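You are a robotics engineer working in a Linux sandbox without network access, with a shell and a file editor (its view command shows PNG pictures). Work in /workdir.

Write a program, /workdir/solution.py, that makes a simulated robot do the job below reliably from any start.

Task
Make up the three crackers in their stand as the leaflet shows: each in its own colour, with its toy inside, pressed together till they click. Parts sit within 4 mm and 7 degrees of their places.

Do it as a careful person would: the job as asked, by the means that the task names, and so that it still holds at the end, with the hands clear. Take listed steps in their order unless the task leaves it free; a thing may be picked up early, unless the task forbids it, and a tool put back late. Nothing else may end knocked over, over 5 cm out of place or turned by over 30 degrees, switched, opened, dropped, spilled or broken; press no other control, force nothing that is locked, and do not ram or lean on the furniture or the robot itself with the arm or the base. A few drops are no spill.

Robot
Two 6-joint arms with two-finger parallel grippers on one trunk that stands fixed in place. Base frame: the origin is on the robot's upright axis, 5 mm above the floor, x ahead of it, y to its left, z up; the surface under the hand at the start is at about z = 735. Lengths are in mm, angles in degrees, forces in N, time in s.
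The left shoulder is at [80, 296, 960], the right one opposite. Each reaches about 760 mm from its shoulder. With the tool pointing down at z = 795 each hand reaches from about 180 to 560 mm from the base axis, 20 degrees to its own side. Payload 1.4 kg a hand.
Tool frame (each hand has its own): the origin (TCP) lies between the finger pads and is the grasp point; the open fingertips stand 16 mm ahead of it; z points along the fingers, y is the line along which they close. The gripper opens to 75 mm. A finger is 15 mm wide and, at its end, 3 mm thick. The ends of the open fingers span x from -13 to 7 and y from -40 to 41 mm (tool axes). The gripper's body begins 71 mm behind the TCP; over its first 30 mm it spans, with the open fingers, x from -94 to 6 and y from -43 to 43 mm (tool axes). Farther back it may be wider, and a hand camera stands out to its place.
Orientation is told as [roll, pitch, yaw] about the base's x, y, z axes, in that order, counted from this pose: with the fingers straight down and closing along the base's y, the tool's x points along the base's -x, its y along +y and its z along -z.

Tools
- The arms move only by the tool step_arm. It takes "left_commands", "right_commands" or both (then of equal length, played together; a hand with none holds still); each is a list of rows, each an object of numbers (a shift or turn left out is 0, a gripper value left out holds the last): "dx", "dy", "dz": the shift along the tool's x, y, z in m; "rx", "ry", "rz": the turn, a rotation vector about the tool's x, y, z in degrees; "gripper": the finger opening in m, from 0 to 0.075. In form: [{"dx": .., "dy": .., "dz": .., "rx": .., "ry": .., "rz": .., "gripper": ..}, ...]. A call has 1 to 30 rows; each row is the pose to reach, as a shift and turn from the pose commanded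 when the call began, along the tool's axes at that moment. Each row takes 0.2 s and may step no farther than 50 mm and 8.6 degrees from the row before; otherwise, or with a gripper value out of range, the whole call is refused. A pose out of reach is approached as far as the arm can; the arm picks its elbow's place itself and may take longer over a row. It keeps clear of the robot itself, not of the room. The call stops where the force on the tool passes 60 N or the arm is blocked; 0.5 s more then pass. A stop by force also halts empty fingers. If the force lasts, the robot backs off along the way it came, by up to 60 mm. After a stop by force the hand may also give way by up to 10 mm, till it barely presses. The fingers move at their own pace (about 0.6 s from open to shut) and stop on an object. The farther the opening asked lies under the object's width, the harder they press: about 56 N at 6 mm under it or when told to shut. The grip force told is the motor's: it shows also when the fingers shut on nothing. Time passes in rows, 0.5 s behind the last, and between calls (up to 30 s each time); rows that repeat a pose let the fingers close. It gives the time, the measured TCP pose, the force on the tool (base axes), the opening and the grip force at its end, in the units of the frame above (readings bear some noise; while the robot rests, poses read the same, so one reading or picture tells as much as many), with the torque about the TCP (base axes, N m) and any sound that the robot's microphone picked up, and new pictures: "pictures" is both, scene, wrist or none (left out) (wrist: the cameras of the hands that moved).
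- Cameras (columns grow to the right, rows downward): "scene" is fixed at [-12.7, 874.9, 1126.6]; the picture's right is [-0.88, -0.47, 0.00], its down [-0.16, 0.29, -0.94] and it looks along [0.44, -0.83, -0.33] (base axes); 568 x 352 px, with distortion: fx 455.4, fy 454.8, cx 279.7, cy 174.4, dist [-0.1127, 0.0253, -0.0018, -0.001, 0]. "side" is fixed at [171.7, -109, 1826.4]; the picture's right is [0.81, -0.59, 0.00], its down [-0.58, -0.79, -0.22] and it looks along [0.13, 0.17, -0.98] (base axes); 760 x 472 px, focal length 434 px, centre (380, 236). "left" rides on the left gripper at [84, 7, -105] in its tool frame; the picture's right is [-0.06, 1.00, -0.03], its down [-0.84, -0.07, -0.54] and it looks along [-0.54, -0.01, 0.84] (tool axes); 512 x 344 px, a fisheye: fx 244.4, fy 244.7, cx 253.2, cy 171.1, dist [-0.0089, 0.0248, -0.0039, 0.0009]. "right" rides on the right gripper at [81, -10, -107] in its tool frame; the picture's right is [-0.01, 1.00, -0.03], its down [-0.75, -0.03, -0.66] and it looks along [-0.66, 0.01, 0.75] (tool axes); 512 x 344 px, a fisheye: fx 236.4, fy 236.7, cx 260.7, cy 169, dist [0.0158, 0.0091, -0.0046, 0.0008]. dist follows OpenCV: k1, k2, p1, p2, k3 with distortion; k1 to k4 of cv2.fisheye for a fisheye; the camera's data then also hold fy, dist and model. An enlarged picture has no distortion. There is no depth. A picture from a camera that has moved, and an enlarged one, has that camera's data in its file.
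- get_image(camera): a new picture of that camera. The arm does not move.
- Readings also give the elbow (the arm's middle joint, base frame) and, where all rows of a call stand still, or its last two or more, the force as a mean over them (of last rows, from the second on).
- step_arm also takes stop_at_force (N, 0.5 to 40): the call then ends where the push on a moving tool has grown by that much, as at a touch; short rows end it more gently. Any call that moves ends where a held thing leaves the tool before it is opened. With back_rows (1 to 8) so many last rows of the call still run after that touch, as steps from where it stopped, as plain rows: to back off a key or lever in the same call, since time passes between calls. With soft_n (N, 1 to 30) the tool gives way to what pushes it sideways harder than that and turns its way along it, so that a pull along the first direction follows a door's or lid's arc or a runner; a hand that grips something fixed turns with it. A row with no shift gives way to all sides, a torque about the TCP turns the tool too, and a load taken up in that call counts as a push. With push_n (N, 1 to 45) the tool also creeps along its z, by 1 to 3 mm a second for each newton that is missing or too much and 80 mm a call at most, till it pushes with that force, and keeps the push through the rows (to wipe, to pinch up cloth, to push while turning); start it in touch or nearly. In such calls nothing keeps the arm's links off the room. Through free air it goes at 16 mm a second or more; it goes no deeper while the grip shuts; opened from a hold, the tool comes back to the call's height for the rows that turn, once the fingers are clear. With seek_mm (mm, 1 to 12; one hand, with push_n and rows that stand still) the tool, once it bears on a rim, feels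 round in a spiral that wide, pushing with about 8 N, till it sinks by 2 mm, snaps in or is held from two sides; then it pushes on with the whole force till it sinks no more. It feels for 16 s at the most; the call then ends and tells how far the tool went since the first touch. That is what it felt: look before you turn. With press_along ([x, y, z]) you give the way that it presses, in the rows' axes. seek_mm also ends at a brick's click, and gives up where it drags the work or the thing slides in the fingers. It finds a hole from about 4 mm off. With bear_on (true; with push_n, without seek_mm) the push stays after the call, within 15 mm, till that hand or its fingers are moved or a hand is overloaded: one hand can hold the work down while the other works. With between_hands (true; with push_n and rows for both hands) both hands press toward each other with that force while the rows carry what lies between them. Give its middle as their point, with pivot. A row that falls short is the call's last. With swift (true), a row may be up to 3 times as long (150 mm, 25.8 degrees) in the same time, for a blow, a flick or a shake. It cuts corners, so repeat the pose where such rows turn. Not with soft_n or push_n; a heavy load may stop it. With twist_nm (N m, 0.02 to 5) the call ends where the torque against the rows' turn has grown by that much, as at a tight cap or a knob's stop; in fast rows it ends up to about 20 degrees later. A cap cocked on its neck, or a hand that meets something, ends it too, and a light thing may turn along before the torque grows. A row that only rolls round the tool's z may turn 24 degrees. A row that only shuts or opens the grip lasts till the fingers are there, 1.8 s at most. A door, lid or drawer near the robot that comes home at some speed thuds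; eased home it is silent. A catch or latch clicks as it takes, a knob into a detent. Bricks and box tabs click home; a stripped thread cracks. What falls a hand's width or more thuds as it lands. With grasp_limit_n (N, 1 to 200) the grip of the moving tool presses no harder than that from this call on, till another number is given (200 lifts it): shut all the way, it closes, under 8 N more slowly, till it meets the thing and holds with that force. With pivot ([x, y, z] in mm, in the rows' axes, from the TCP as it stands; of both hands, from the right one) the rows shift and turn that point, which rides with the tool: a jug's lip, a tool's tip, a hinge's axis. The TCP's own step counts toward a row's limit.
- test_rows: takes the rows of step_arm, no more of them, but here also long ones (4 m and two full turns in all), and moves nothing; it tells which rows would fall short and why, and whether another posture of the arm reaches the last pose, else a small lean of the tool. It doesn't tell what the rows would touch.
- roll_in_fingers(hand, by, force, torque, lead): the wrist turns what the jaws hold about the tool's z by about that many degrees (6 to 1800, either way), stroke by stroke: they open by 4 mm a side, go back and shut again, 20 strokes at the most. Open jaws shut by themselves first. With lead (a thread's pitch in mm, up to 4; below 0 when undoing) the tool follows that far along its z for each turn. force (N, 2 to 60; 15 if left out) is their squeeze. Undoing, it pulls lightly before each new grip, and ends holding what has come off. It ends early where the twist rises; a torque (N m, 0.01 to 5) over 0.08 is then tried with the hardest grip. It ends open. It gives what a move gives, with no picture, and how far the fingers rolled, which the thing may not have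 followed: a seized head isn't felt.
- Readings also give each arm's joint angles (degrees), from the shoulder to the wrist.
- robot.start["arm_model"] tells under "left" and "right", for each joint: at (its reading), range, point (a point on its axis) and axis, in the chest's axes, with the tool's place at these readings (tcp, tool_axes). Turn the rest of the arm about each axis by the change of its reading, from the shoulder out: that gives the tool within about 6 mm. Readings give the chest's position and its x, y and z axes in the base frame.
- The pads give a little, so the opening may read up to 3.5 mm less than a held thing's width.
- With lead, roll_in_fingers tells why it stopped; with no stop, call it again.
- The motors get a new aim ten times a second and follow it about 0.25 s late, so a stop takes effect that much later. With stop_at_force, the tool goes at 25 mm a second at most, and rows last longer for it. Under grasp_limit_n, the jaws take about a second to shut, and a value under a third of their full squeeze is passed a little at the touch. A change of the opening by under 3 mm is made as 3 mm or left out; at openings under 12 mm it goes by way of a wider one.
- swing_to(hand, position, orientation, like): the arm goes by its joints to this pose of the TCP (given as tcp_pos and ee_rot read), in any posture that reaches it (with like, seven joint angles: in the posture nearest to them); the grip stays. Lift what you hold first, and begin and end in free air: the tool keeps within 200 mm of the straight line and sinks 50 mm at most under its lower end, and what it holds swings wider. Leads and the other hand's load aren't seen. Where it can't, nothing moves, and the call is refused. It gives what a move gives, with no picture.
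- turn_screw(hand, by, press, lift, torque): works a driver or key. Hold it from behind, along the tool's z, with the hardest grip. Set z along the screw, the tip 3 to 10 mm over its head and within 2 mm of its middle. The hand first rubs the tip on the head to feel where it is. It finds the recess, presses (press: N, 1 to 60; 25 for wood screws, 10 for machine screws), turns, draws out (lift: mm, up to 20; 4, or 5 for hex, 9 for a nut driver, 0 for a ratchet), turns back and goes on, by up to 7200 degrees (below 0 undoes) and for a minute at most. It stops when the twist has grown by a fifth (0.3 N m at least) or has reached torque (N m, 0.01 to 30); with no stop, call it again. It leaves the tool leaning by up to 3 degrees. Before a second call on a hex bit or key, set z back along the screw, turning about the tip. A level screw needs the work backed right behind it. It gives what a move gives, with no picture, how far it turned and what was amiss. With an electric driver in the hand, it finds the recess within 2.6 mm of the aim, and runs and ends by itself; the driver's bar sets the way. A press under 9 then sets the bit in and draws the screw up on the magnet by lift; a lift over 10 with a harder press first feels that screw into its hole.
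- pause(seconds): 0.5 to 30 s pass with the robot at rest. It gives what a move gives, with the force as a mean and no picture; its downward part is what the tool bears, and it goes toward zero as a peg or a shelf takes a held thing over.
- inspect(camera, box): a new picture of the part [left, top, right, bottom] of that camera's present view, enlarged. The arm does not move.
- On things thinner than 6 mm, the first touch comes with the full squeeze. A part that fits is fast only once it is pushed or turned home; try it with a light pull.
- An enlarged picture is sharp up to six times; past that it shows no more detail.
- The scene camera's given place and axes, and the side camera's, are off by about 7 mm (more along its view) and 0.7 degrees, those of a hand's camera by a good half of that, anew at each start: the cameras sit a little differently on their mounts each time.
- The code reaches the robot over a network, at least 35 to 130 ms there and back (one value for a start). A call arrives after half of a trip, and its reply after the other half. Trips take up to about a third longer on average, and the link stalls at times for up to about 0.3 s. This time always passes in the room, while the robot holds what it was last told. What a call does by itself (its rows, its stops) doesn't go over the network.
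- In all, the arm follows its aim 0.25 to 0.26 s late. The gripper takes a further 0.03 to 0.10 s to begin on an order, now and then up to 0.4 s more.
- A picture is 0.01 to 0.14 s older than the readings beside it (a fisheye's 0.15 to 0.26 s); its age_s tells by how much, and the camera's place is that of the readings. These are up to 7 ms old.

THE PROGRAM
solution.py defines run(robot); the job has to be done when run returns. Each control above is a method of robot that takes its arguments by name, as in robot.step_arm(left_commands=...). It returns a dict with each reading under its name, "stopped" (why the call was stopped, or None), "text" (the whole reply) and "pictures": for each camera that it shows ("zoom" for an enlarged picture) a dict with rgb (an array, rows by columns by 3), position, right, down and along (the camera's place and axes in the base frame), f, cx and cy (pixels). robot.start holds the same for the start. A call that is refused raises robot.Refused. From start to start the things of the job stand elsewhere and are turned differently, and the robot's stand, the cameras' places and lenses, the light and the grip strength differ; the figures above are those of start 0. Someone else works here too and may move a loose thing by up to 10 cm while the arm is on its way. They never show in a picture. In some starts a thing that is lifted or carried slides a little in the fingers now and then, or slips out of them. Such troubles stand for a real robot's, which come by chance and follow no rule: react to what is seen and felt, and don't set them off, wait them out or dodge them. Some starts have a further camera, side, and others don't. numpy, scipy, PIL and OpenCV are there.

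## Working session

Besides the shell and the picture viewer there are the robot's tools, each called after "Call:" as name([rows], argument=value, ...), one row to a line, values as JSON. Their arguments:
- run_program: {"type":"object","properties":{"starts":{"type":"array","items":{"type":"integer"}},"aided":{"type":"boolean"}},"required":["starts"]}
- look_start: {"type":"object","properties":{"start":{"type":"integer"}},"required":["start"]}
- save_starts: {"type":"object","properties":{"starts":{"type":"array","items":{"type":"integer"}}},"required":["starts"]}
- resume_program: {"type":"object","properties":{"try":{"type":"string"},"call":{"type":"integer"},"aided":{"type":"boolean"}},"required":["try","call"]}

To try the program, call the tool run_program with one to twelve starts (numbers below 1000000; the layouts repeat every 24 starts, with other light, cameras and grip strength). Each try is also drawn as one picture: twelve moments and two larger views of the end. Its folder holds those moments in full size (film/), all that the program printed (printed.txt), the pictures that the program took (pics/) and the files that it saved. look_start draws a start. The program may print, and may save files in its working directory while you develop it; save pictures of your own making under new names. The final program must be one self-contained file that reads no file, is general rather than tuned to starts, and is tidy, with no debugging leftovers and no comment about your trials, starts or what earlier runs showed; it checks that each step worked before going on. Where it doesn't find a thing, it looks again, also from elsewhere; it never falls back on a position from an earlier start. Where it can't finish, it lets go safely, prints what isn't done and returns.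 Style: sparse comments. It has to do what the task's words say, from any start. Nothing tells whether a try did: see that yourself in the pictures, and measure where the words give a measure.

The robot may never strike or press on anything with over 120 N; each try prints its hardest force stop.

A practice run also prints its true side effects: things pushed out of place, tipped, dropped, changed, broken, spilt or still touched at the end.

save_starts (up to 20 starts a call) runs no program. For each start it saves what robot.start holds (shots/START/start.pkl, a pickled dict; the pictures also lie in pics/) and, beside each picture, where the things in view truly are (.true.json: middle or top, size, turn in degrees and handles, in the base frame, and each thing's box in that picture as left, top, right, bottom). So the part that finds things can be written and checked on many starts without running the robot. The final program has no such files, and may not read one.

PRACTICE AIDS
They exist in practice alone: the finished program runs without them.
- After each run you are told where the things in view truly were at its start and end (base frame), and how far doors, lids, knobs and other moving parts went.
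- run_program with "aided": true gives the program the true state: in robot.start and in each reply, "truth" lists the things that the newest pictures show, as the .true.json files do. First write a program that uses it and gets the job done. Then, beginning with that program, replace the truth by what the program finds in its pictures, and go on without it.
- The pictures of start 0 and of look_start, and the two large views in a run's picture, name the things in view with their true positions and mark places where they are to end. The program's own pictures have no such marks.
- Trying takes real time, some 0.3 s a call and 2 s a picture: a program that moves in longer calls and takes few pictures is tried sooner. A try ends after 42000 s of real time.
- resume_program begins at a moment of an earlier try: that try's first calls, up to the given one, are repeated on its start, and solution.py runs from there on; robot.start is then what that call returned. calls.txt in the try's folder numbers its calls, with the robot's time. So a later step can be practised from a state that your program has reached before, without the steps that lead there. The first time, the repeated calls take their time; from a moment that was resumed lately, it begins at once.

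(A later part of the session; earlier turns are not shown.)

View /workdir/view/m.png

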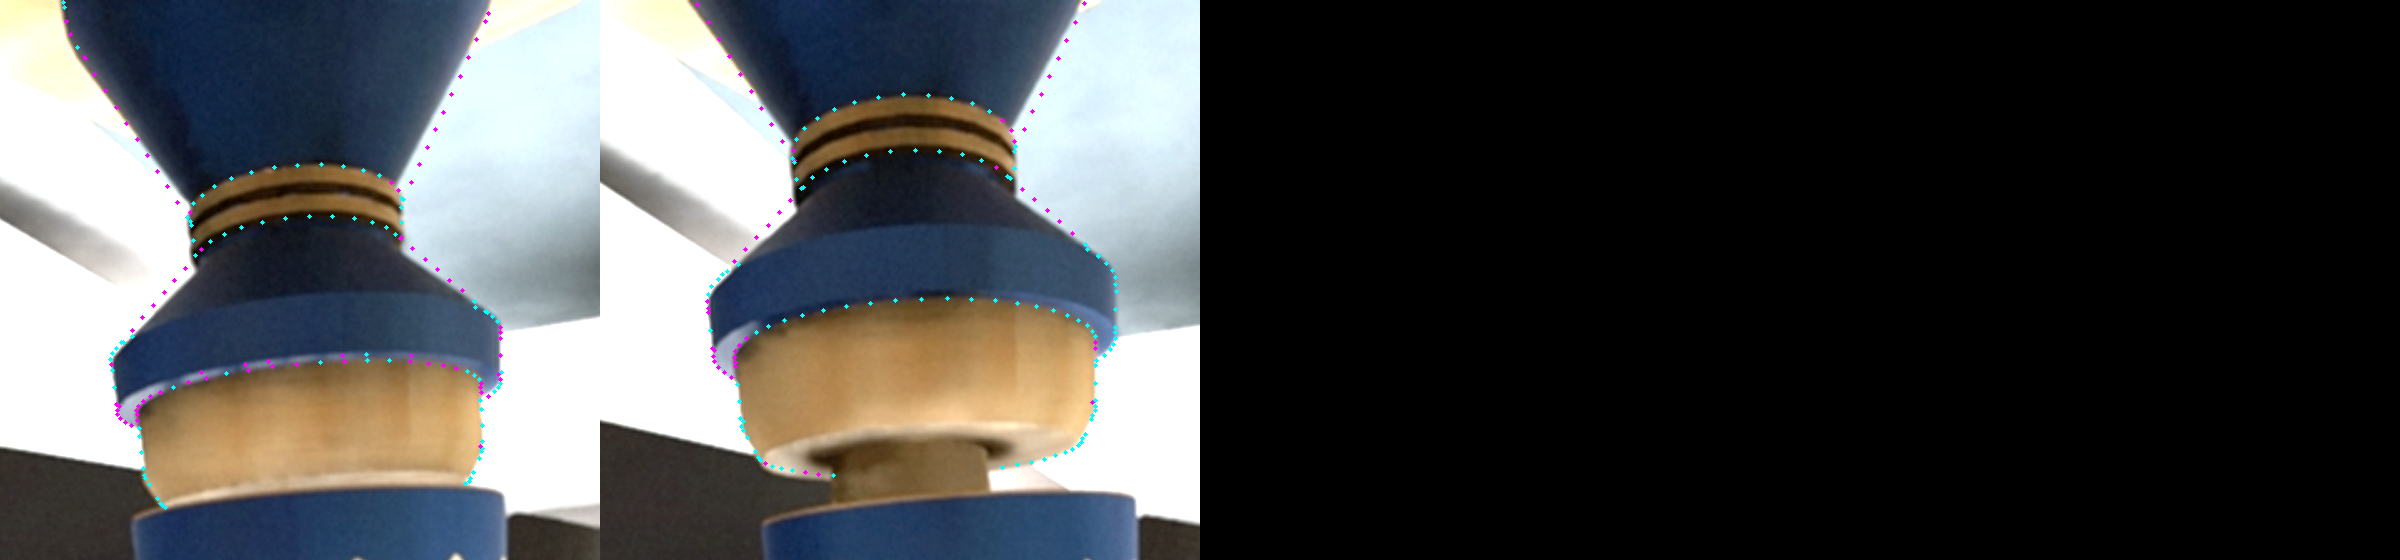

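```bash
cd /workdir && wc -l src/*.py dev/*.py && cat mk.sh && cat src/p1_geom.py src/p2_fit.py
```

```text
   412 src/p1_geom.py
   168 src/p2_fit.py
   212 src/p3_arm.py
   129 src/p4_calib.py
   173 src/p5_room.py
   195 src/p6_find.py
   125 src/p7_plan.py
   450 src/p8_job.py
    97 dev/ba.py
   102 dev/base.py
    20 dev/e1.py
    29 dev/e2.py
    16 dev/e3.py
    18 dev/e4.py
    10 dev/ed.py
    28 dev/fitk.py
    15 dev/kin.py
    54 dev/lib.py
     8 dev/m.py
    21 dev/meas.py
    26 dev/meas2.py
    47 dev/mock.py
    15 dev/mont.py
    36 dev/prof.py
    58 dev/sfm.py
    13 dev/stiff.py
    34 dev/surv.py
    23 dev/t1.py
    24 dev/t2.py
    30 dev/t3.py
     7 dev/t4.py
    12 dev/t5.py
    12 dev/t6.py
     7 dev/t7.py
    12 dev/t_cal.py
    18 dev/t_diag.py
    21 dev/t_find.py
    23 dev/t_plan.py
     8 dev/tr.py
     7 dev/vf.py
    88 dev/wrap.py
    94 dev/x0.py
    12 dev/x1.py
  2909 total
#!/bin/bash
cd /workdir; cat src/p*.py $@ > solution.py; python -m py_compile solution.py && rm -rf __pycache__
"""Make up three crackers in their stand: feet, toys, tubes, crowns. Millimetres, degrees, newtons."""
import contextlib
import functools
import itertools

import cv2
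import numpy as np
from scipy import ndimage, sparse
from scipy.linalg import block_diag
from scipy.sparse.csgraph import connected_components, dijkstra
from scipy.spatial import cKDTree
from scipy.spatial.transform import Rotation

X, Y, Z = np.eye(3)
COLOURS = ("red", "green", "blue")
TOYS = {"red": "die", "green": "bell", "blue": "toadstool"}
STAND = ("stand", "")
PARTS = list(itertools.product(("foot", "toy", "tube", "crown"), COLOURS))


# ---------------------------------------------------------------- geometry

def norm(v):
    return np.sqrt(np.einsum("...i,...i", v, v))


def unit(v):
    v = np.asarray(v, float)
    return v / np.maximum(norm(v), 1e-9)[..., None]


def turn(vector):
    vector = np.array(vector, float)
    return Rotation.from_rotvec(vector.reshape(-1, 3), degrees=True).as_matrix().reshape(vector.shape + (3,))


def spin(axis, angle):
    return turn(np.asarray(angle, float)[..., None] * axis)


def turn_of(R):
    return Rotation.from_matrix(R).as_rotvec(degrees=True)


def apply(R, v):
    return np.einsum("...ij,...j->...i", R, v)


def inverse(R):
    return np.swapaxes(R, -1, -2)


def angle(a, b):
    return np.degrees(np.arccos(np.clip(np.sum(unit(a) * unit(b), -1), -1, 1)))


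def align(a, b):
    """The shortest turn that takes direction a to b."""
    axis = np.cross(a, b)
    return spin(unit(axis if norm(axis) > 1e-9 else np.cross(a, [.6, .8, 0])), angle(a, b))


def ring(degrees):
    a = np.radians(degrees)
    return np.stack([np.cos(a), np.sin(a), np.zeros_like(a)], -1)


def heading(v):
    return np.degrees(np.arctan2(v[..., 1], v[..., 0]))


def lattice(*axes):
    return np.stack(np.meshgrid(*axes, indexing="ij"), -1).reshape(-1, len(axes)).astype(float)


# ---------------------------------------------------------------- arm kinematics

SIDE = {"left": -1, "right": 1}
DOWN = np.diag([-1., 1, -1])
TOOL = np.array([44, 0, 166.3])
LOWEST = np.array([-148, -88, 2, -88, -88, -118.])
HIGHEST = np.array([148, 118, 175, 88, 88, 118.])


def shoulder(hand):
    return np.array([60, -300 * SIDE[hand], 960.])


def chain(hand, q):
    """Tool axes, tool point, and a point on and the axis of each joint."""
    q = np.asarray(q, float)
    swing = spin(Z, q[..., 0])
    pitch = np.cumsum(q[..., 1:4] - [0, 90, 90], -1)
    upper, fore, palm = (swing @ spin(Y, pitch[..., i]) for i in range(3))
    root = shoulder(hand) + swing @ [20, 0, 0]
    elbow = root + upper @ [0, 0, 264]
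    wrist = elbow + fore @ [245, 0, 60]
    knuckle = wrist + palm @ [0, 0, -74]
    bent = palm @ DOWN @ spin(X, q[..., 4])
    R = bent @ spin(Z, q[..., 5])
    across = swing[..., 1]
    return (R, knuckle + R @ TOOL,
            np.stack([root * 0 + shoulder(hand), root, elbow, wrist, knuckle, knuckle], -2),
            np.stack([swing[..., 2], across, across, across, bent[..., 0], R[..., 2]], -2))


def joints_for(hand, R, p):
    """Joint angles for tool poses; NaN where the arm is too short."""
    v = p - R @ TOOL - shoulder(hand)
    M = inverse(spin(Z, heading(v))) @ R
    pitch = np.arctan2(M[..., 0, 2], M[..., 2, 2]) % (2 * np.pi)
    out = norm(v[..., :2]) - 20 - 74 * np.sin(pitch)
    up = v[..., 2] - 74 * np.cos(pitch)
    fore = np.hypot(245, 60)
    cosine = (out ** 2 + up ** 2 - 264 ** 2 - fore ** 2) / (2 * 264 * fore)
    bend = np.arccos(np.where(abs(cosine) < 1, cosine, np.nan))
    lift = np.arctan2(out, up) - np.arctan2(fore * np.sin(bend), 264 + fore * cosine)
    elbow = bend + np.arctan2(60, 245)
    return np.degrees(np.stack([np.radians(heading(v)), lift, elbow, pitch - lift - elbow,
                                -np.arcsin(np.clip(M[..., 1, 2], -1, 1)),
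                                np.arctan2(M[..., 1, 0], M[..., 1, 1])], -1))


# ---------------------------------------------------------------- shapes, at nominal size

class Shape:
    """A solid about its middle, z up as assembled: distance(), paint() and the curves() that can show as edges."""
    DEPTHS = np.r_[-88:-4:1.5, -4:4:.33, 4:60:2].astype(np.float32)
    BEARINGS = unit(lattice(*[np.linspace(-1, 1, 6)] * 3))

    def aspects(self):
        """Surface points, their paints, and how squarely each is seen from each of the bearings."""
        points, normals = self.skin(100)
        paints = self.paint(points)
        paths = (points + normals)[:, None] + self.BEARINGS[:, None, None] * np.arange(2, 70, 3)[:, None]
        squareness = np.maximum(self.BEARINGS @ normals.T - .15, 0) * (self.distance(paths).min(2) > 0)
        keep = ~np.isin(paints, (SHADED, CARD))
        return points[keep], paints[keep], squareness[:, keep]

    def outline(self, eye):
        """Visible edge points, the direction across each edge, and the paint behind and ahead of it."""
        points, tangents = self.curves(eye)
        rays = unit(points - eye)
        before = points[:, None] + rays[:, None] * self.DEPTHS[self.DEPTHS < -.5, None]
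        seen = self.distance(before).min(1) > -.12
        points, rays, across = points[seen], rays[seen], unit(np.cross(rays, tangents))[seen]
        paints = []
        for step in (-.5, .5):
            path = (points + step * across)[:, None] + rays[:, None] * self.DEPTHS[:, None]
            inside = self.distance(path) < 0
            paints.append(np.where(inside.any(1), self.paint(path[np.arange(len(path)), inside.argmax(1)]), AIR))
        keep = paints[0] != paints[1]
        return points[keep], across[keep], paints[0][keep], paints[1][keep]


class Turned(Shape):
    """Rows of (radius, height, paint up to the next row), counter-clockwise round the section."""
    CELL = .2

    def __init__(self, rows):
        self.profile = np.array([row[:2] for row in rows], float)
        self.paints = np.array([row[2] for row in rows[:-1]])
        self.radius, self.height = self.profile.max(0)
        self.profile[:, 1] -= self.height / 2
        self.reach = np.hypot(self.radius, self.height / 2)
        self.corner = np.array([0, -self.height / 2 - 6])
        axes = np.arange(0, self.radius + 6, self.CELL), np.arange(self.corner[1], -self.corner[1], self.CELL)
        cells, size = lattice(*axes), [len(a) for a in axes]
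        start, step = self.profile[:-1], np.diff(self.profile, axis=0)
        offset = cells[:, None] - start
        gaps = norm(offset - np.clip((offset * step).sum(2) / norm(step) ** 2, 0, 1)[..., None] * step)
        share = (offset[..., 1] + 1e-6) / np.where(step[:, 1], step[:, 1], 1e-12)
        inside = ((share >= 0) & (share < 1) & (offset[..., 0] < share * step[:, 0])).sum(1) % 2
        self.field = (gaps.min(1) * (1 - 2 * inside)).reshape(size).astype(np.float32)
        self.nearest = self.paints[gaps.argmin(1)].reshape(size)
        self.normals = unit(step[:, ::-1] * [1, -1])

    def extent(self, way):
        return (self.profile @ [norm(way[:2]), way[2]]).max()

    def cells(self, points):
        wanted = np.stack([norm(points[..., :2]), points[..., 2] - self.corner[1]], -1) / self.CELL
        cells = np.clip(wanted, 0, np.array(self.field.shape) - 1)
        return np.moveaxis(cells, -1, 0), norm(wanted - cells) * self.CELL

    def distance(self, points):
        cells, beyond = self.cells(points)
        return ndimage.map_coordinates(self.field, cells, order=1) + beyond

    def paint(self, points):
        return self.nearest[tuple(np.round(self.cells(points)[0]).astype(int))]

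    def curves(self, eye):
        points, tangents = [], []
        for r, z in self.profile:
            out = ring(np.linspace(0, 360, int(r * 60 / self.radius), endpoint=False))
            points.append(out * r + Z * z)
            tangents.append(np.cross(Z, out))
        for a, b, (nr, nz) in zip(self.profile, self.profile[1:], self.normals):
            cosine = (nr * a[0] + nz * (a[1] - eye[2])) / (nr * norm(eye[:2]) + 1e-9)
            count = int(norm(b - a) * 12 / self.radius) + 1
            section = a + (b - a) * (np.arange(count)[:, None] + .5) / count
            for sign in (-1, 1) if abs(cosine) < 1 else ():
                basis = np.array([ring(heading(eye) + sign * np.degrees(np.arccos(cosine))), Z])
                points.append(section @ basis)
                tangents.append(np.tile(unit((b - a) @ basis), (count, 1)))
        return np.vstack(points), np.vstack(tangents)

    def skin(self, count):
        """Evenly spread surface points and their normals."""
        share = (np.arange(20)[:, None] + .5) / 20
        section = (self.profile[:-1, None] * (1 - share) + self.profile[1:, None] * share).reshape(-1, 2)
        area = np.cumsum(2 * np.pi * section[:, 0] * np.repeat(norm(np.diff(self.profile, axis=0)), 20) / 20)
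        pick = np.searchsorted(area, (np.arange(count) + .5) / count * area[-1])
        out, normals = ring(np.arange(count) * 137.508), self.normals[pick // 20]
        return out * section[pick, :1] + Z * section[pick, 1:], out * normals[:, :1] + Z * normals[:, 1:]


def box_distance(points, half):
    d = abs(points) - half
    return norm(np.maximum(d, 0)) + np.minimum(d.max(-1), 0)


class Block(Shape):
    """A box with rounded edges."""

    def __init__(self, size, rounding, colour):
        self.half, self.rounding, self.colour = np.array(size) / 2, rounding, colour
        self.radius, self.height, self.reach = self.half[1], size[2], norm(self.half)

    def extent(self, way):
        return (self.half - self.rounding) @ abs(way) + self.rounding

    def distance(self, points):
        return box_distance(points, self.half - self.rounding) - self.rounding

    def paint(self, points):
        return np.full(len(points), self.colour)

    def curves(self, eye):
        core, points, tangents = self.half - self.rounding, [], []
        for k, signs in itertools.product(range(3), lattice([0], [-1, 1], [-1, 1])):
            axis, signs = np.eye(3)[k], np.roll(signs, k)
            count = int(8 + core[k] / 4)
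            to_eye = (eye - core * signs) * (1 - axis)
            for side in (-1, 1):
                normal = unit(side * np.cross(axis, to_eye) + self.rounding * unit(to_eye))
                if (normal * signs >= 0).all():
                    points.append(core * signs + normal * self.rounding + np.linspace(-core * axis, core * axis, count))
                    tangents.append(np.tile(axis, (count, 1)))
        return np.vstack(points), np.vstack(tangents)

    def skin(self, count):
        areas = 4 * self.half.prod() / self.half
        points, normals = [], []
        for k, sign in itertools.product(range(3), (-1, 1)):
            n = int(count * areas[k] / areas.sum() / 2) + 1
            i = np.arange(n) + .5
            points.append(np.roll(np.c_[np.full(n, sign), i / n * 1.9 - .95, i * .618 % 1 * 1.9 - .95], k, 1) * self.half)
            normals.append(np.tile(np.eye(3)[k] * sign, (n, 1)))
        return np.vstack(points), np.vstack(normals)


class Die(Block):
    PIP = 2

    def __init__(self):
        super().__init__((20.8,) * 3, 2, IVORY)
        four = lattice([-1, 1], [-1, 1]).tolist()
        faces = ((Z, X, Y, four + [(0, 0)]), (-Z, X, Y, [(-1, -1), (1, 1)]), (X, Y, Z, four + [(-1, 0), (1, 0)]),
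                 (-X, Y, Z, [(0, 0)]), (Y, X, Z, four), (-Y, X, Z, [(-1, 1), (0, 0), (1, -1)]))
        pips = [(out * self.half + 5.05 * (i * a + j * b), a, b, out) for out, a, b, spots in faces for i, j in spots]
        self.pips, self.pip_axes = np.array(pips)[:, 0], np.array(pips)[:, 1:]

    def paint(self, points):
        return np.where(norm(points[:, None] - self.pips).min(1) < self.PIP, DARK, IVORY)

    def curves(self, eye):
        (points, tangents), facing = super().curves(eye), (self.pip_axes[:, 2] * unit(eye - self.pips)).sum(1) > .3
        out, along = (ring(np.arange(0, 360, 60) + quarter) @ self.pip_axes[facing] for quarter in (0, 90))
< truncated 104 characters >long])

    def skin(self, count):
        points, normals = super().skin(count)
        return np.vstack([points, self.pips]), np.vstack([normals, self.pip_axes[:, 2]])


class Stand(Block):
    PITCH, SOCKET_Y, SOCKET_RADIUS, SOCKET_DEPTH = 88, 6, 23.7, 12
    LABEL_Y, LABEL = -32, np.array([20, 6.5])

    def __init__(self):
        super().__init__((260, 84, 20), 0, WOOD)

    def local(self, points):
        slot = np.clip(np.round(points[..., 0] / self.PITCH), -1, 1)
        return slot.astype(int), points - slot[..., None] * self.PITCH * X

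    def distance(self, points):
        local = self.local(points)[1]
        socket = np.minimum(self.SOCKET_RADIUS - norm(local[..., :2] - [0, self.SOCKET_Y]),
                            local[..., 2] - self.half[2] + self.SOCKET_DEPTH)
        return np.maximum(super().distance(points), socket)

    def paint(self, points):
        slot, local = self.local(points)
        label = (abs(local[:, :2] - [0, self.LABEL_Y]) < self.LABEL).all(1)
        return np.where(points[:, 2] < self.half[2] - .4, SHADED, np.where(label, GREEN + slot, WOOD))

    def curves(self, eye):
        slots, out = np.array([-1, 0, 1]) * self.PITCH, ring(np.arange(0, 360, 7.5))
        points = [out * self.SOCKET_RADIUS + [x, self.SOCKET_Y, 0] for x in slots]
        tangents = [np.cross(Z, out)] * 3
        for middle, half, trim in [(0 * X, self.half[:2], 2)] + [([x, self.LABEL_Y, 0], self.LABEL, 1) for x in slots]:
            corners = np.c_[np.array([[-1, -1], [1, -1], [1, 1], [-1, 1], [-1, -1]]) * half, np.zeros(5)] + middle
            for a, b in zip(corners, corners[1:]):
                points.append(np.linspace(a, b, int(norm(b - a) / 2 / trim))[trim:-trim])
                tangents.append(np.tile(unit(b - a), (len(points[-1]), 1)))
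        return np.vstack(points) + Z * self.half, np.vstack(tangents)

    def skin(self, count):
        labels = lattice([-self.PITCH, 0, self.PITCH], [self.LABEL_Y], [0])[:, None] + lattice([-12, 0, 12], [-3, 3], [0])
        top = lattice(np.linspace(-.97, .97, count // 8), np.linspace(-.92, .92, 4), [0]) * self.half
        points = np.vstack([top, *labels]) + Z * self.half
        return points, np.tile(Z, (len(points), 1))


RED, GREEN, BLUE, GOLD, WOOD, SHADED, BRASS, ORANGE, CARD, IVORY, DARK, AIR = range(12)
BOLD = RED, GREEN, BLUE, BRASS, ORANGE


@functools.cache
def shape_of(kind, colour):
    if kind == "stand":
        return Stand()
    c = COLOURS.index(colour)
    if kind == "foot":
        return Turned([(0, 0, c), (21.1, 0, c), (22.5, 1.2, c), (22.5, 19.6, c), (11.8, 37, SHADED), (11.6, 41.3, c),
                       (22.4, 51.1, c), (22.4, 56.2, c), (20.2, 56.2, WOOD), (20.2, 63, WOOD), (18.7, 66, WOOD), (0, 66)])
    if kind == "crown":
        return Turned([(0, 0, WOOD), (18.7, 0, WOOD), (20.2, 3, WOOD), (20.2, 9.8, c), (22.4, 9.8, c), (22.4, 14.9, c),
                       (11.6, 24.7, SHADED), (11.8, 29, c), (22.5, 46.4, GOLD), (22.5, 64.6, c), (21.1, 66, GOLD), (0, 66)])
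    if kind == "tube":
        return Turned([(20.4, 0, CARD), (22.5, 0, c), (22.5, 70.8, GOLD), (22.5, 85, CARD), (20.4, 85, SHADED), (20.4, 0)])
    if TOYS[colour] == "die":
        return Die()
    if TOYS[colour] == "bell":
        return Turned([(0, 0, BRASS), (12.4, 0, BRASS), (11.6, 1.7, BRASS), (9.7, 6.7, BRASS), (9, 15.7, BRASS),
                       (6.3, 20.3, BRASS), (2.4, 21.8, BRASS), (3.5, 25.8, BRASS), (0, 28)])
    return Turned([(0, 0, IVORY), (9, 0, IVORY), (9.5, 3.6, IVORY), (7.1, 13.4, ORANGE), (12.5, 14, ORANGE),
                   (12.5, 17.7, ORANGE), (9.1, 23.9, ORANGE), (0, 27.5)])


class Thing:
    """A shape, its size against the nominal one, and its pose."""

    def __init__(self, kind, colour="", size=1., R=None, p=None):
        self.kind, self.colour, self.shape, self.size, self.R, self.p = kind, colour, shape_of(kind, colour), size, R, p
        self.key, self.support, self.merit = (kind, colour), 0., 0.

    def __str__(self):
        return TOYS[self.colour] if self.kind == "toy" else f"{self.colour} {self.kind}".strip()

    def at(self, R, p):
        return Thing(self.kind, self.colour, self.size, R, np.array(p, float))

    @property
    def axis(self):
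        return self.R[:, 2]

    @property
    def radius(self):
        return self.shape.radius * self.size

    @property
    def height(self):
        return self.shape.height * self.size

    @property
    def reach(self):
        return self.shape.reach * self.size

    @property
    def surface(self):
        return self.world(self.shape.aspects[0])

    @property
    def stature(self):
        """The height of the middle above the lowest point."""
        return self.shape.extent(-self.R[2]) * self.size

    @property
    def lying(self):
        """The tilt at which it rests on its side."""
        return {"toadstool": 76, "bell": 100}.get(str(self), 90)

    def world(self, points):
        return self.p + np.asarray(points) @ self.R.T * self.size

    def local(self, points):
        return (points - self.p) @ self.R / self.size

    def distance(self, points):
        return self.shape.distance(self.local(points)) * self.size

    def bulk(self, points):
        """The distance to the thing, taking a tube as solid."""
        if self.kind != "tube":
            return self.distance(points)
        local = self.local(points) * self.size
        return box_distance(np.stack([norm(local[..., :2]), local[..., 2]], -1), np.array([self.radius, self.height / 2]))


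# ---------------------------------------------------------------- pictures

# hue and its spread, least and most saturation
PAINTS = np.array([(357, 12, .35, 1), (140, 25, .28, 1), (218, 14, .35, 1), (41, 11, .42, 1), (35, 12, .2, .7),
                   (30, 16, .22, .9), (40, 12, .5, 1), (21, 8, .5, 1), (32, 16, .18, .9)])


def step_up(x):
    return .5 + .5 * np.tanh(x)


def likeness(rgb):
    """How well white-balanced colours match each paint, 0 to 1."""
    flat = np.ascontiguousarray(rgb, np.float32).reshape(-1, 1, 3)
    hue, saturation, value = cv2.cvtColor(flat, cv2.COLOR_RGB2HSV).transpose(2, 0, 1)
    saturation = saturation * value / (value + .04)
    centre, spread, least, most = PAINTS.T.astype(np.float32)
    glare = np.clip((value - .9) * 3, 0, 1)
    off = (((hue - centre + 180) % 360 - 180) / (spread + 12 * glare * (saturation < .3))) ** 2
    match = step_up((saturation * (1 + glare * (least < .25)) - least) * 14) * step_up((most - saturation) * 14 + 2) / (1 + .3 * off * off)
    ivory = step_up((.38 - saturation) * 14) * step_up((value - .13) * 20)
    return np.hstack([match, ivory, step_up((.8 - value) * 6), ivory * 0]).reshape(rgb.shape[:-1] + (-1,))


class Photo:
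    """An undistorted picture and the pose that it was taken from."""
    balls = ()

    def __init__(self, picture):
        self.rgb, self.f = picture["rgb"], picture["f"]
        self.centre = np.array([picture["cx"], picture["cy"]]) - .5
        self.R, self.p = camera_pose(picture)
        self.white = np.full(3, 180, np.float32)
        self.free = np.ones(self.rgb.shape[:2], bool)

    def paints(self):
        """The likeness of each pixel to each paint, 0 to 255. Only small round spots count as dark."""
        scale = min(1, 300 / self.f)
        smooth = cv2.GaussianBlur(cv2.resize(self.rgb / self.white, None, None, scale, scale, cv2.INTER_AREA), (0, 0), .7)
        match, shade = likeness(smooth), np.log(smooth.mean(2) + .1)
        radii = np.round(np.hypot(*np.mgrid[-5:6, -5:6]))
        rings = np.max([cv2.erode(shade, np.uint8(radii == radius)) for radius in (2, 3, 4, 5)], 0)
        spots = np.clip((rings - shade - .025) * 20, 0, 1) * (rings > cv2.blur(shade, (31, 31)) - .2)
        spots = np.maximum(spots, .7 * cv2.dilate(spots, np.uint8(radii <= 1)))
        match[..., DARK] = spots * likeness(cv2.blur(smooth, (5, 5)))[..., IVORY]
        match[..., IVORY] *= (1 - match[..., DARK] ** 2) * step_up((shade - cv2.blur(shade, (9, 9))) * 20 + .6)
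        return cv2.resize(np.uint8(match * 255), self.free.shape[::-1])

    def project(self, points):
        v = (points - self.p) @ self.R
        return v[..., :2] / np.maximum(v[..., 2:], 1) * self.f + self.centre, v[..., 2]

    def rays(self, pixels):
        """Directions in the camera's axes."""
        v = (pixels - self.centre) / self.f
        return unit(np.concatenate([v, np.ones(v.shape[:-1] + (1,))], -1))

    def lookup(self, points):
        """Rows and columns of points, and whether the picture shows them clear of the hand."""
        pixels, depth = self.project(points)
        cells = np.round(pixels).astype(int)
        kept = np.clip(cells, 2, np.array(self.free.shape[::-1]) - 3)
        index = kept[..., 1], kept[..., 0]
        return index, (kept == cells).all(-1) & (depth > 20) & self.free[index]

    def colours(self, pixels):
        return cv2.remap(self.rgb.astype(np.float32), pixels.astype(np.float32), None, cv2.INTER_LINEAR,
                         borderMode=cv2.BORDER_REPLICATE) / self.white


def camera_pose(picture):
    u, _, vt = np.linalg.svd(np.c_[picture["right"], picture["down"], picture["along"]])
    return u @ vt, np.array(picture["position"], float)


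def screened(points, eye, things, balls=()):
    """Which points are hidden from the eye by any of the things or balls."""
    rays, lengths = unit(points - eye), norm(points - eye)
    hidden = np.zeros(len(points), bool)
    if len(balls):
        centres = balls[:, :3] - eye
        along = np.clip(rays @ centres.T, 0, lengths[:, None] - 2)
        hidden = (norm(rays[:, None] * along[..., None] - centres) < balls[:, 3] + 1.5).any(1)
    for thing in things:
        along = rays @ (thing.p - eye)
        near = np.flatnonzero((norm(eye + rays * along[:, None] - thing.p) < thing.reach + 1) & ~hidden)
        if len(near):
            depths = np.minimum(along[near, None] + np.arange(-thing.reach, thing.reach, 2), lengths[near, None] - 2)
            hidden[near] = thing.distance(eye + rays[near, None] * depths[..., None]).min(1) < .3
    return hidden


def find_edges(thing, photo, span, others):
    """Search across the expected outline. Gives its points and directions, and the best three offsets and strengths."""
    points, across, behind, ahead = thing.shape.outline(thing.local(photo.p))
    points, across = thing.world(points), across @ thing.R.T
    shown = photo.lookup(points)[1] & ~screened(points, photo.p, others, photo.balls)
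    points, across, behind, ahead = points[shown], across[shown], behind[shown], ahead[shown]
    if not shown.any():
        return points, across, np.zeros((0, 3)), np.zeros((0, 3))
    pixel = 1 / np.median(norm(photo.project(points + across)[0] - photo.project(points)[0]))
    step = max(.6 * pixel, span / 45)
    offsets = np.arange(-int(span / step) - 6, int(span / step) + 7) * step
    colours = photo.colours(photo.project(points[:, None] + across[:, None] * offsets[:, None])[0])
    slope = norm(ndimage.gaussian_filter1d(np.sqrt(colours + .01), 1.3, axis=1, order=1))
    match, rows = likeness(ndimage.uniform_filter1d(colours, 3, axis=1)), np.arange(len(points))[:, None]
    gloom = np.clip((.3 - ndimage.uniform_filter1d(colours, 3, axis=1).max(2)) * 4, 0, .6)
    a, b = (np.maximum(match[rows[:, 0], :, paint], gloom) for paint in (behind, ahead))
    plain = np.where(np.isin(np.minimum(behind, ahead), BOLD), .8, .4 * (np.minimum(behind, ahead) != IVORY))[:, None]
    a, b = np.where(behind[:, None] == AIR, 1 - plain * b, a), np.where(ahead[:, None] == AIR, 1 - plain * a, b)
    low, mid, high = slope[:, 3:-5], slope[:, 4:-4], slope[:, 5:-3]
    strength = (a[:, :-8] + .08) * (b[:, 8:] + .08) * mid ** 2 / (mid ** 2 + .016 ** 2) * (mid >= low) * (mid > high)
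    best = np.argsort(-strength)[:, :3]
    low, mid, high = low[rows, best], mid[rows, best], high[rows, best]
    found = offsets[best + 4] + step * np.clip(.5 * (high - low) / (2 * mid - low - high + 1e-9), -.5, .5)
    return points, across, found, np.minimum(strength[rows, best] * 1.5, 1)


def fit(thing, photos, others=(), spans=(8, 4, 1.5), loose=(20,) * 6, axes=np.eye(3), sizing=1e-3, noise=.15):
    """Refine a pose on its edges. loose is the spread allowed along and about the axes, sizing that in per cent of size.
    The result's support is the share of its visible outline that the photos bear out."""
    thing, moved, rng = thing.at(thing.R, thing.p), np.zeros(7), np.random.default_rng(0)
    basis = block_diag(axes, axes, 1)
    prior = basis @ np.diag(np.r_[loose, sizing] ** -2.) @ basis.T
    for span in spans:
        points, across, found, strength = map(np.concatenate, zip(*(find_edges(thing, p, span, others) for p in photos)))
        if len(points) < 20:
            thing.support = 0.
            break
        arm = points - thing.p
        J = np.c_[across, np.radians(np.cross(arm, across)), (arm * across).sum(1) / 100]

        def solve(weight, offsets):
            return np.linalg.solve((J.T * weight[:, None]) @ J + prior, ((weight * offsets) @ J - prior @ moved)[..., None])[..., 0]

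        def match(changes, scale):
            fits = strength / (1 + ((found - (changes @ J.T)[..., None]) / scale) ** 2) ** 1.5
            return fits.max(2), found[np.arange(len(J)), fits.argmax(2)]

        drawn = strength * rng.random((60,) + strength.shape) ** 2
        chosen = rng.random(drawn.shape[:2]) < 12 * strength[:, 0] / (strength[:, 0].sum() + 1e-9)
        chosen[0] = False
        changes = solve(chosen / (span / 4) ** 2, found[np.arange(len(J)), drawn.argmax(2)])
        changes[0] = 0
        for scale in np.geomspace(max(span / 4, noise), max(span / 14, noise * 1.5), 6):
            weight, offsets = match(changes, scale)
            changes = solve(weight / (3 * scale) ** 2, offsets)
        weight, offsets = match(changes, scale)
        best = (weight.sum(1) - 2 * ((moved + changes) @ prior * (moved + changes)).sum(1)).argmax()
        change = changes[best]
        moved += change
        thing.p, thing.R, thing.size = thing.p + change[:3], turn(change[3:6]) @ thing.R, thing.size * (1 + change[6] / 100)
        thing.support = np.mean(((abs(found - (J @ change)[:, None]) < 3 * noise) & (strength > .2)).any(1))
    return thing


def find_white(photos):
    """One camera's colour for white, from the pale parts of the table."""
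    spots = lattice(np.arange(280, 700, 12), np.arange(-600, 600, 12), [745])
    colours = np.vstack([photo.rgb[index][shown] for photo in photos for index, shown in [photo.lookup(spots)]]) + 1.
    tints = colours / np.median(colours / colours.mean(1)[:, None], 0)
    pale = colours[tints.min(1) > .8 * tints.max(1)]
    sound = pale[pale.max(1) <= max(248, np.median(pale.max(1)))]
    white = sound[sound.mean(1) >= np.percentile(sound.mean(1), 65)].mean(0)
    return np.float32(white / white.mean() * np.percentile(pale.mean(1), 85))
```

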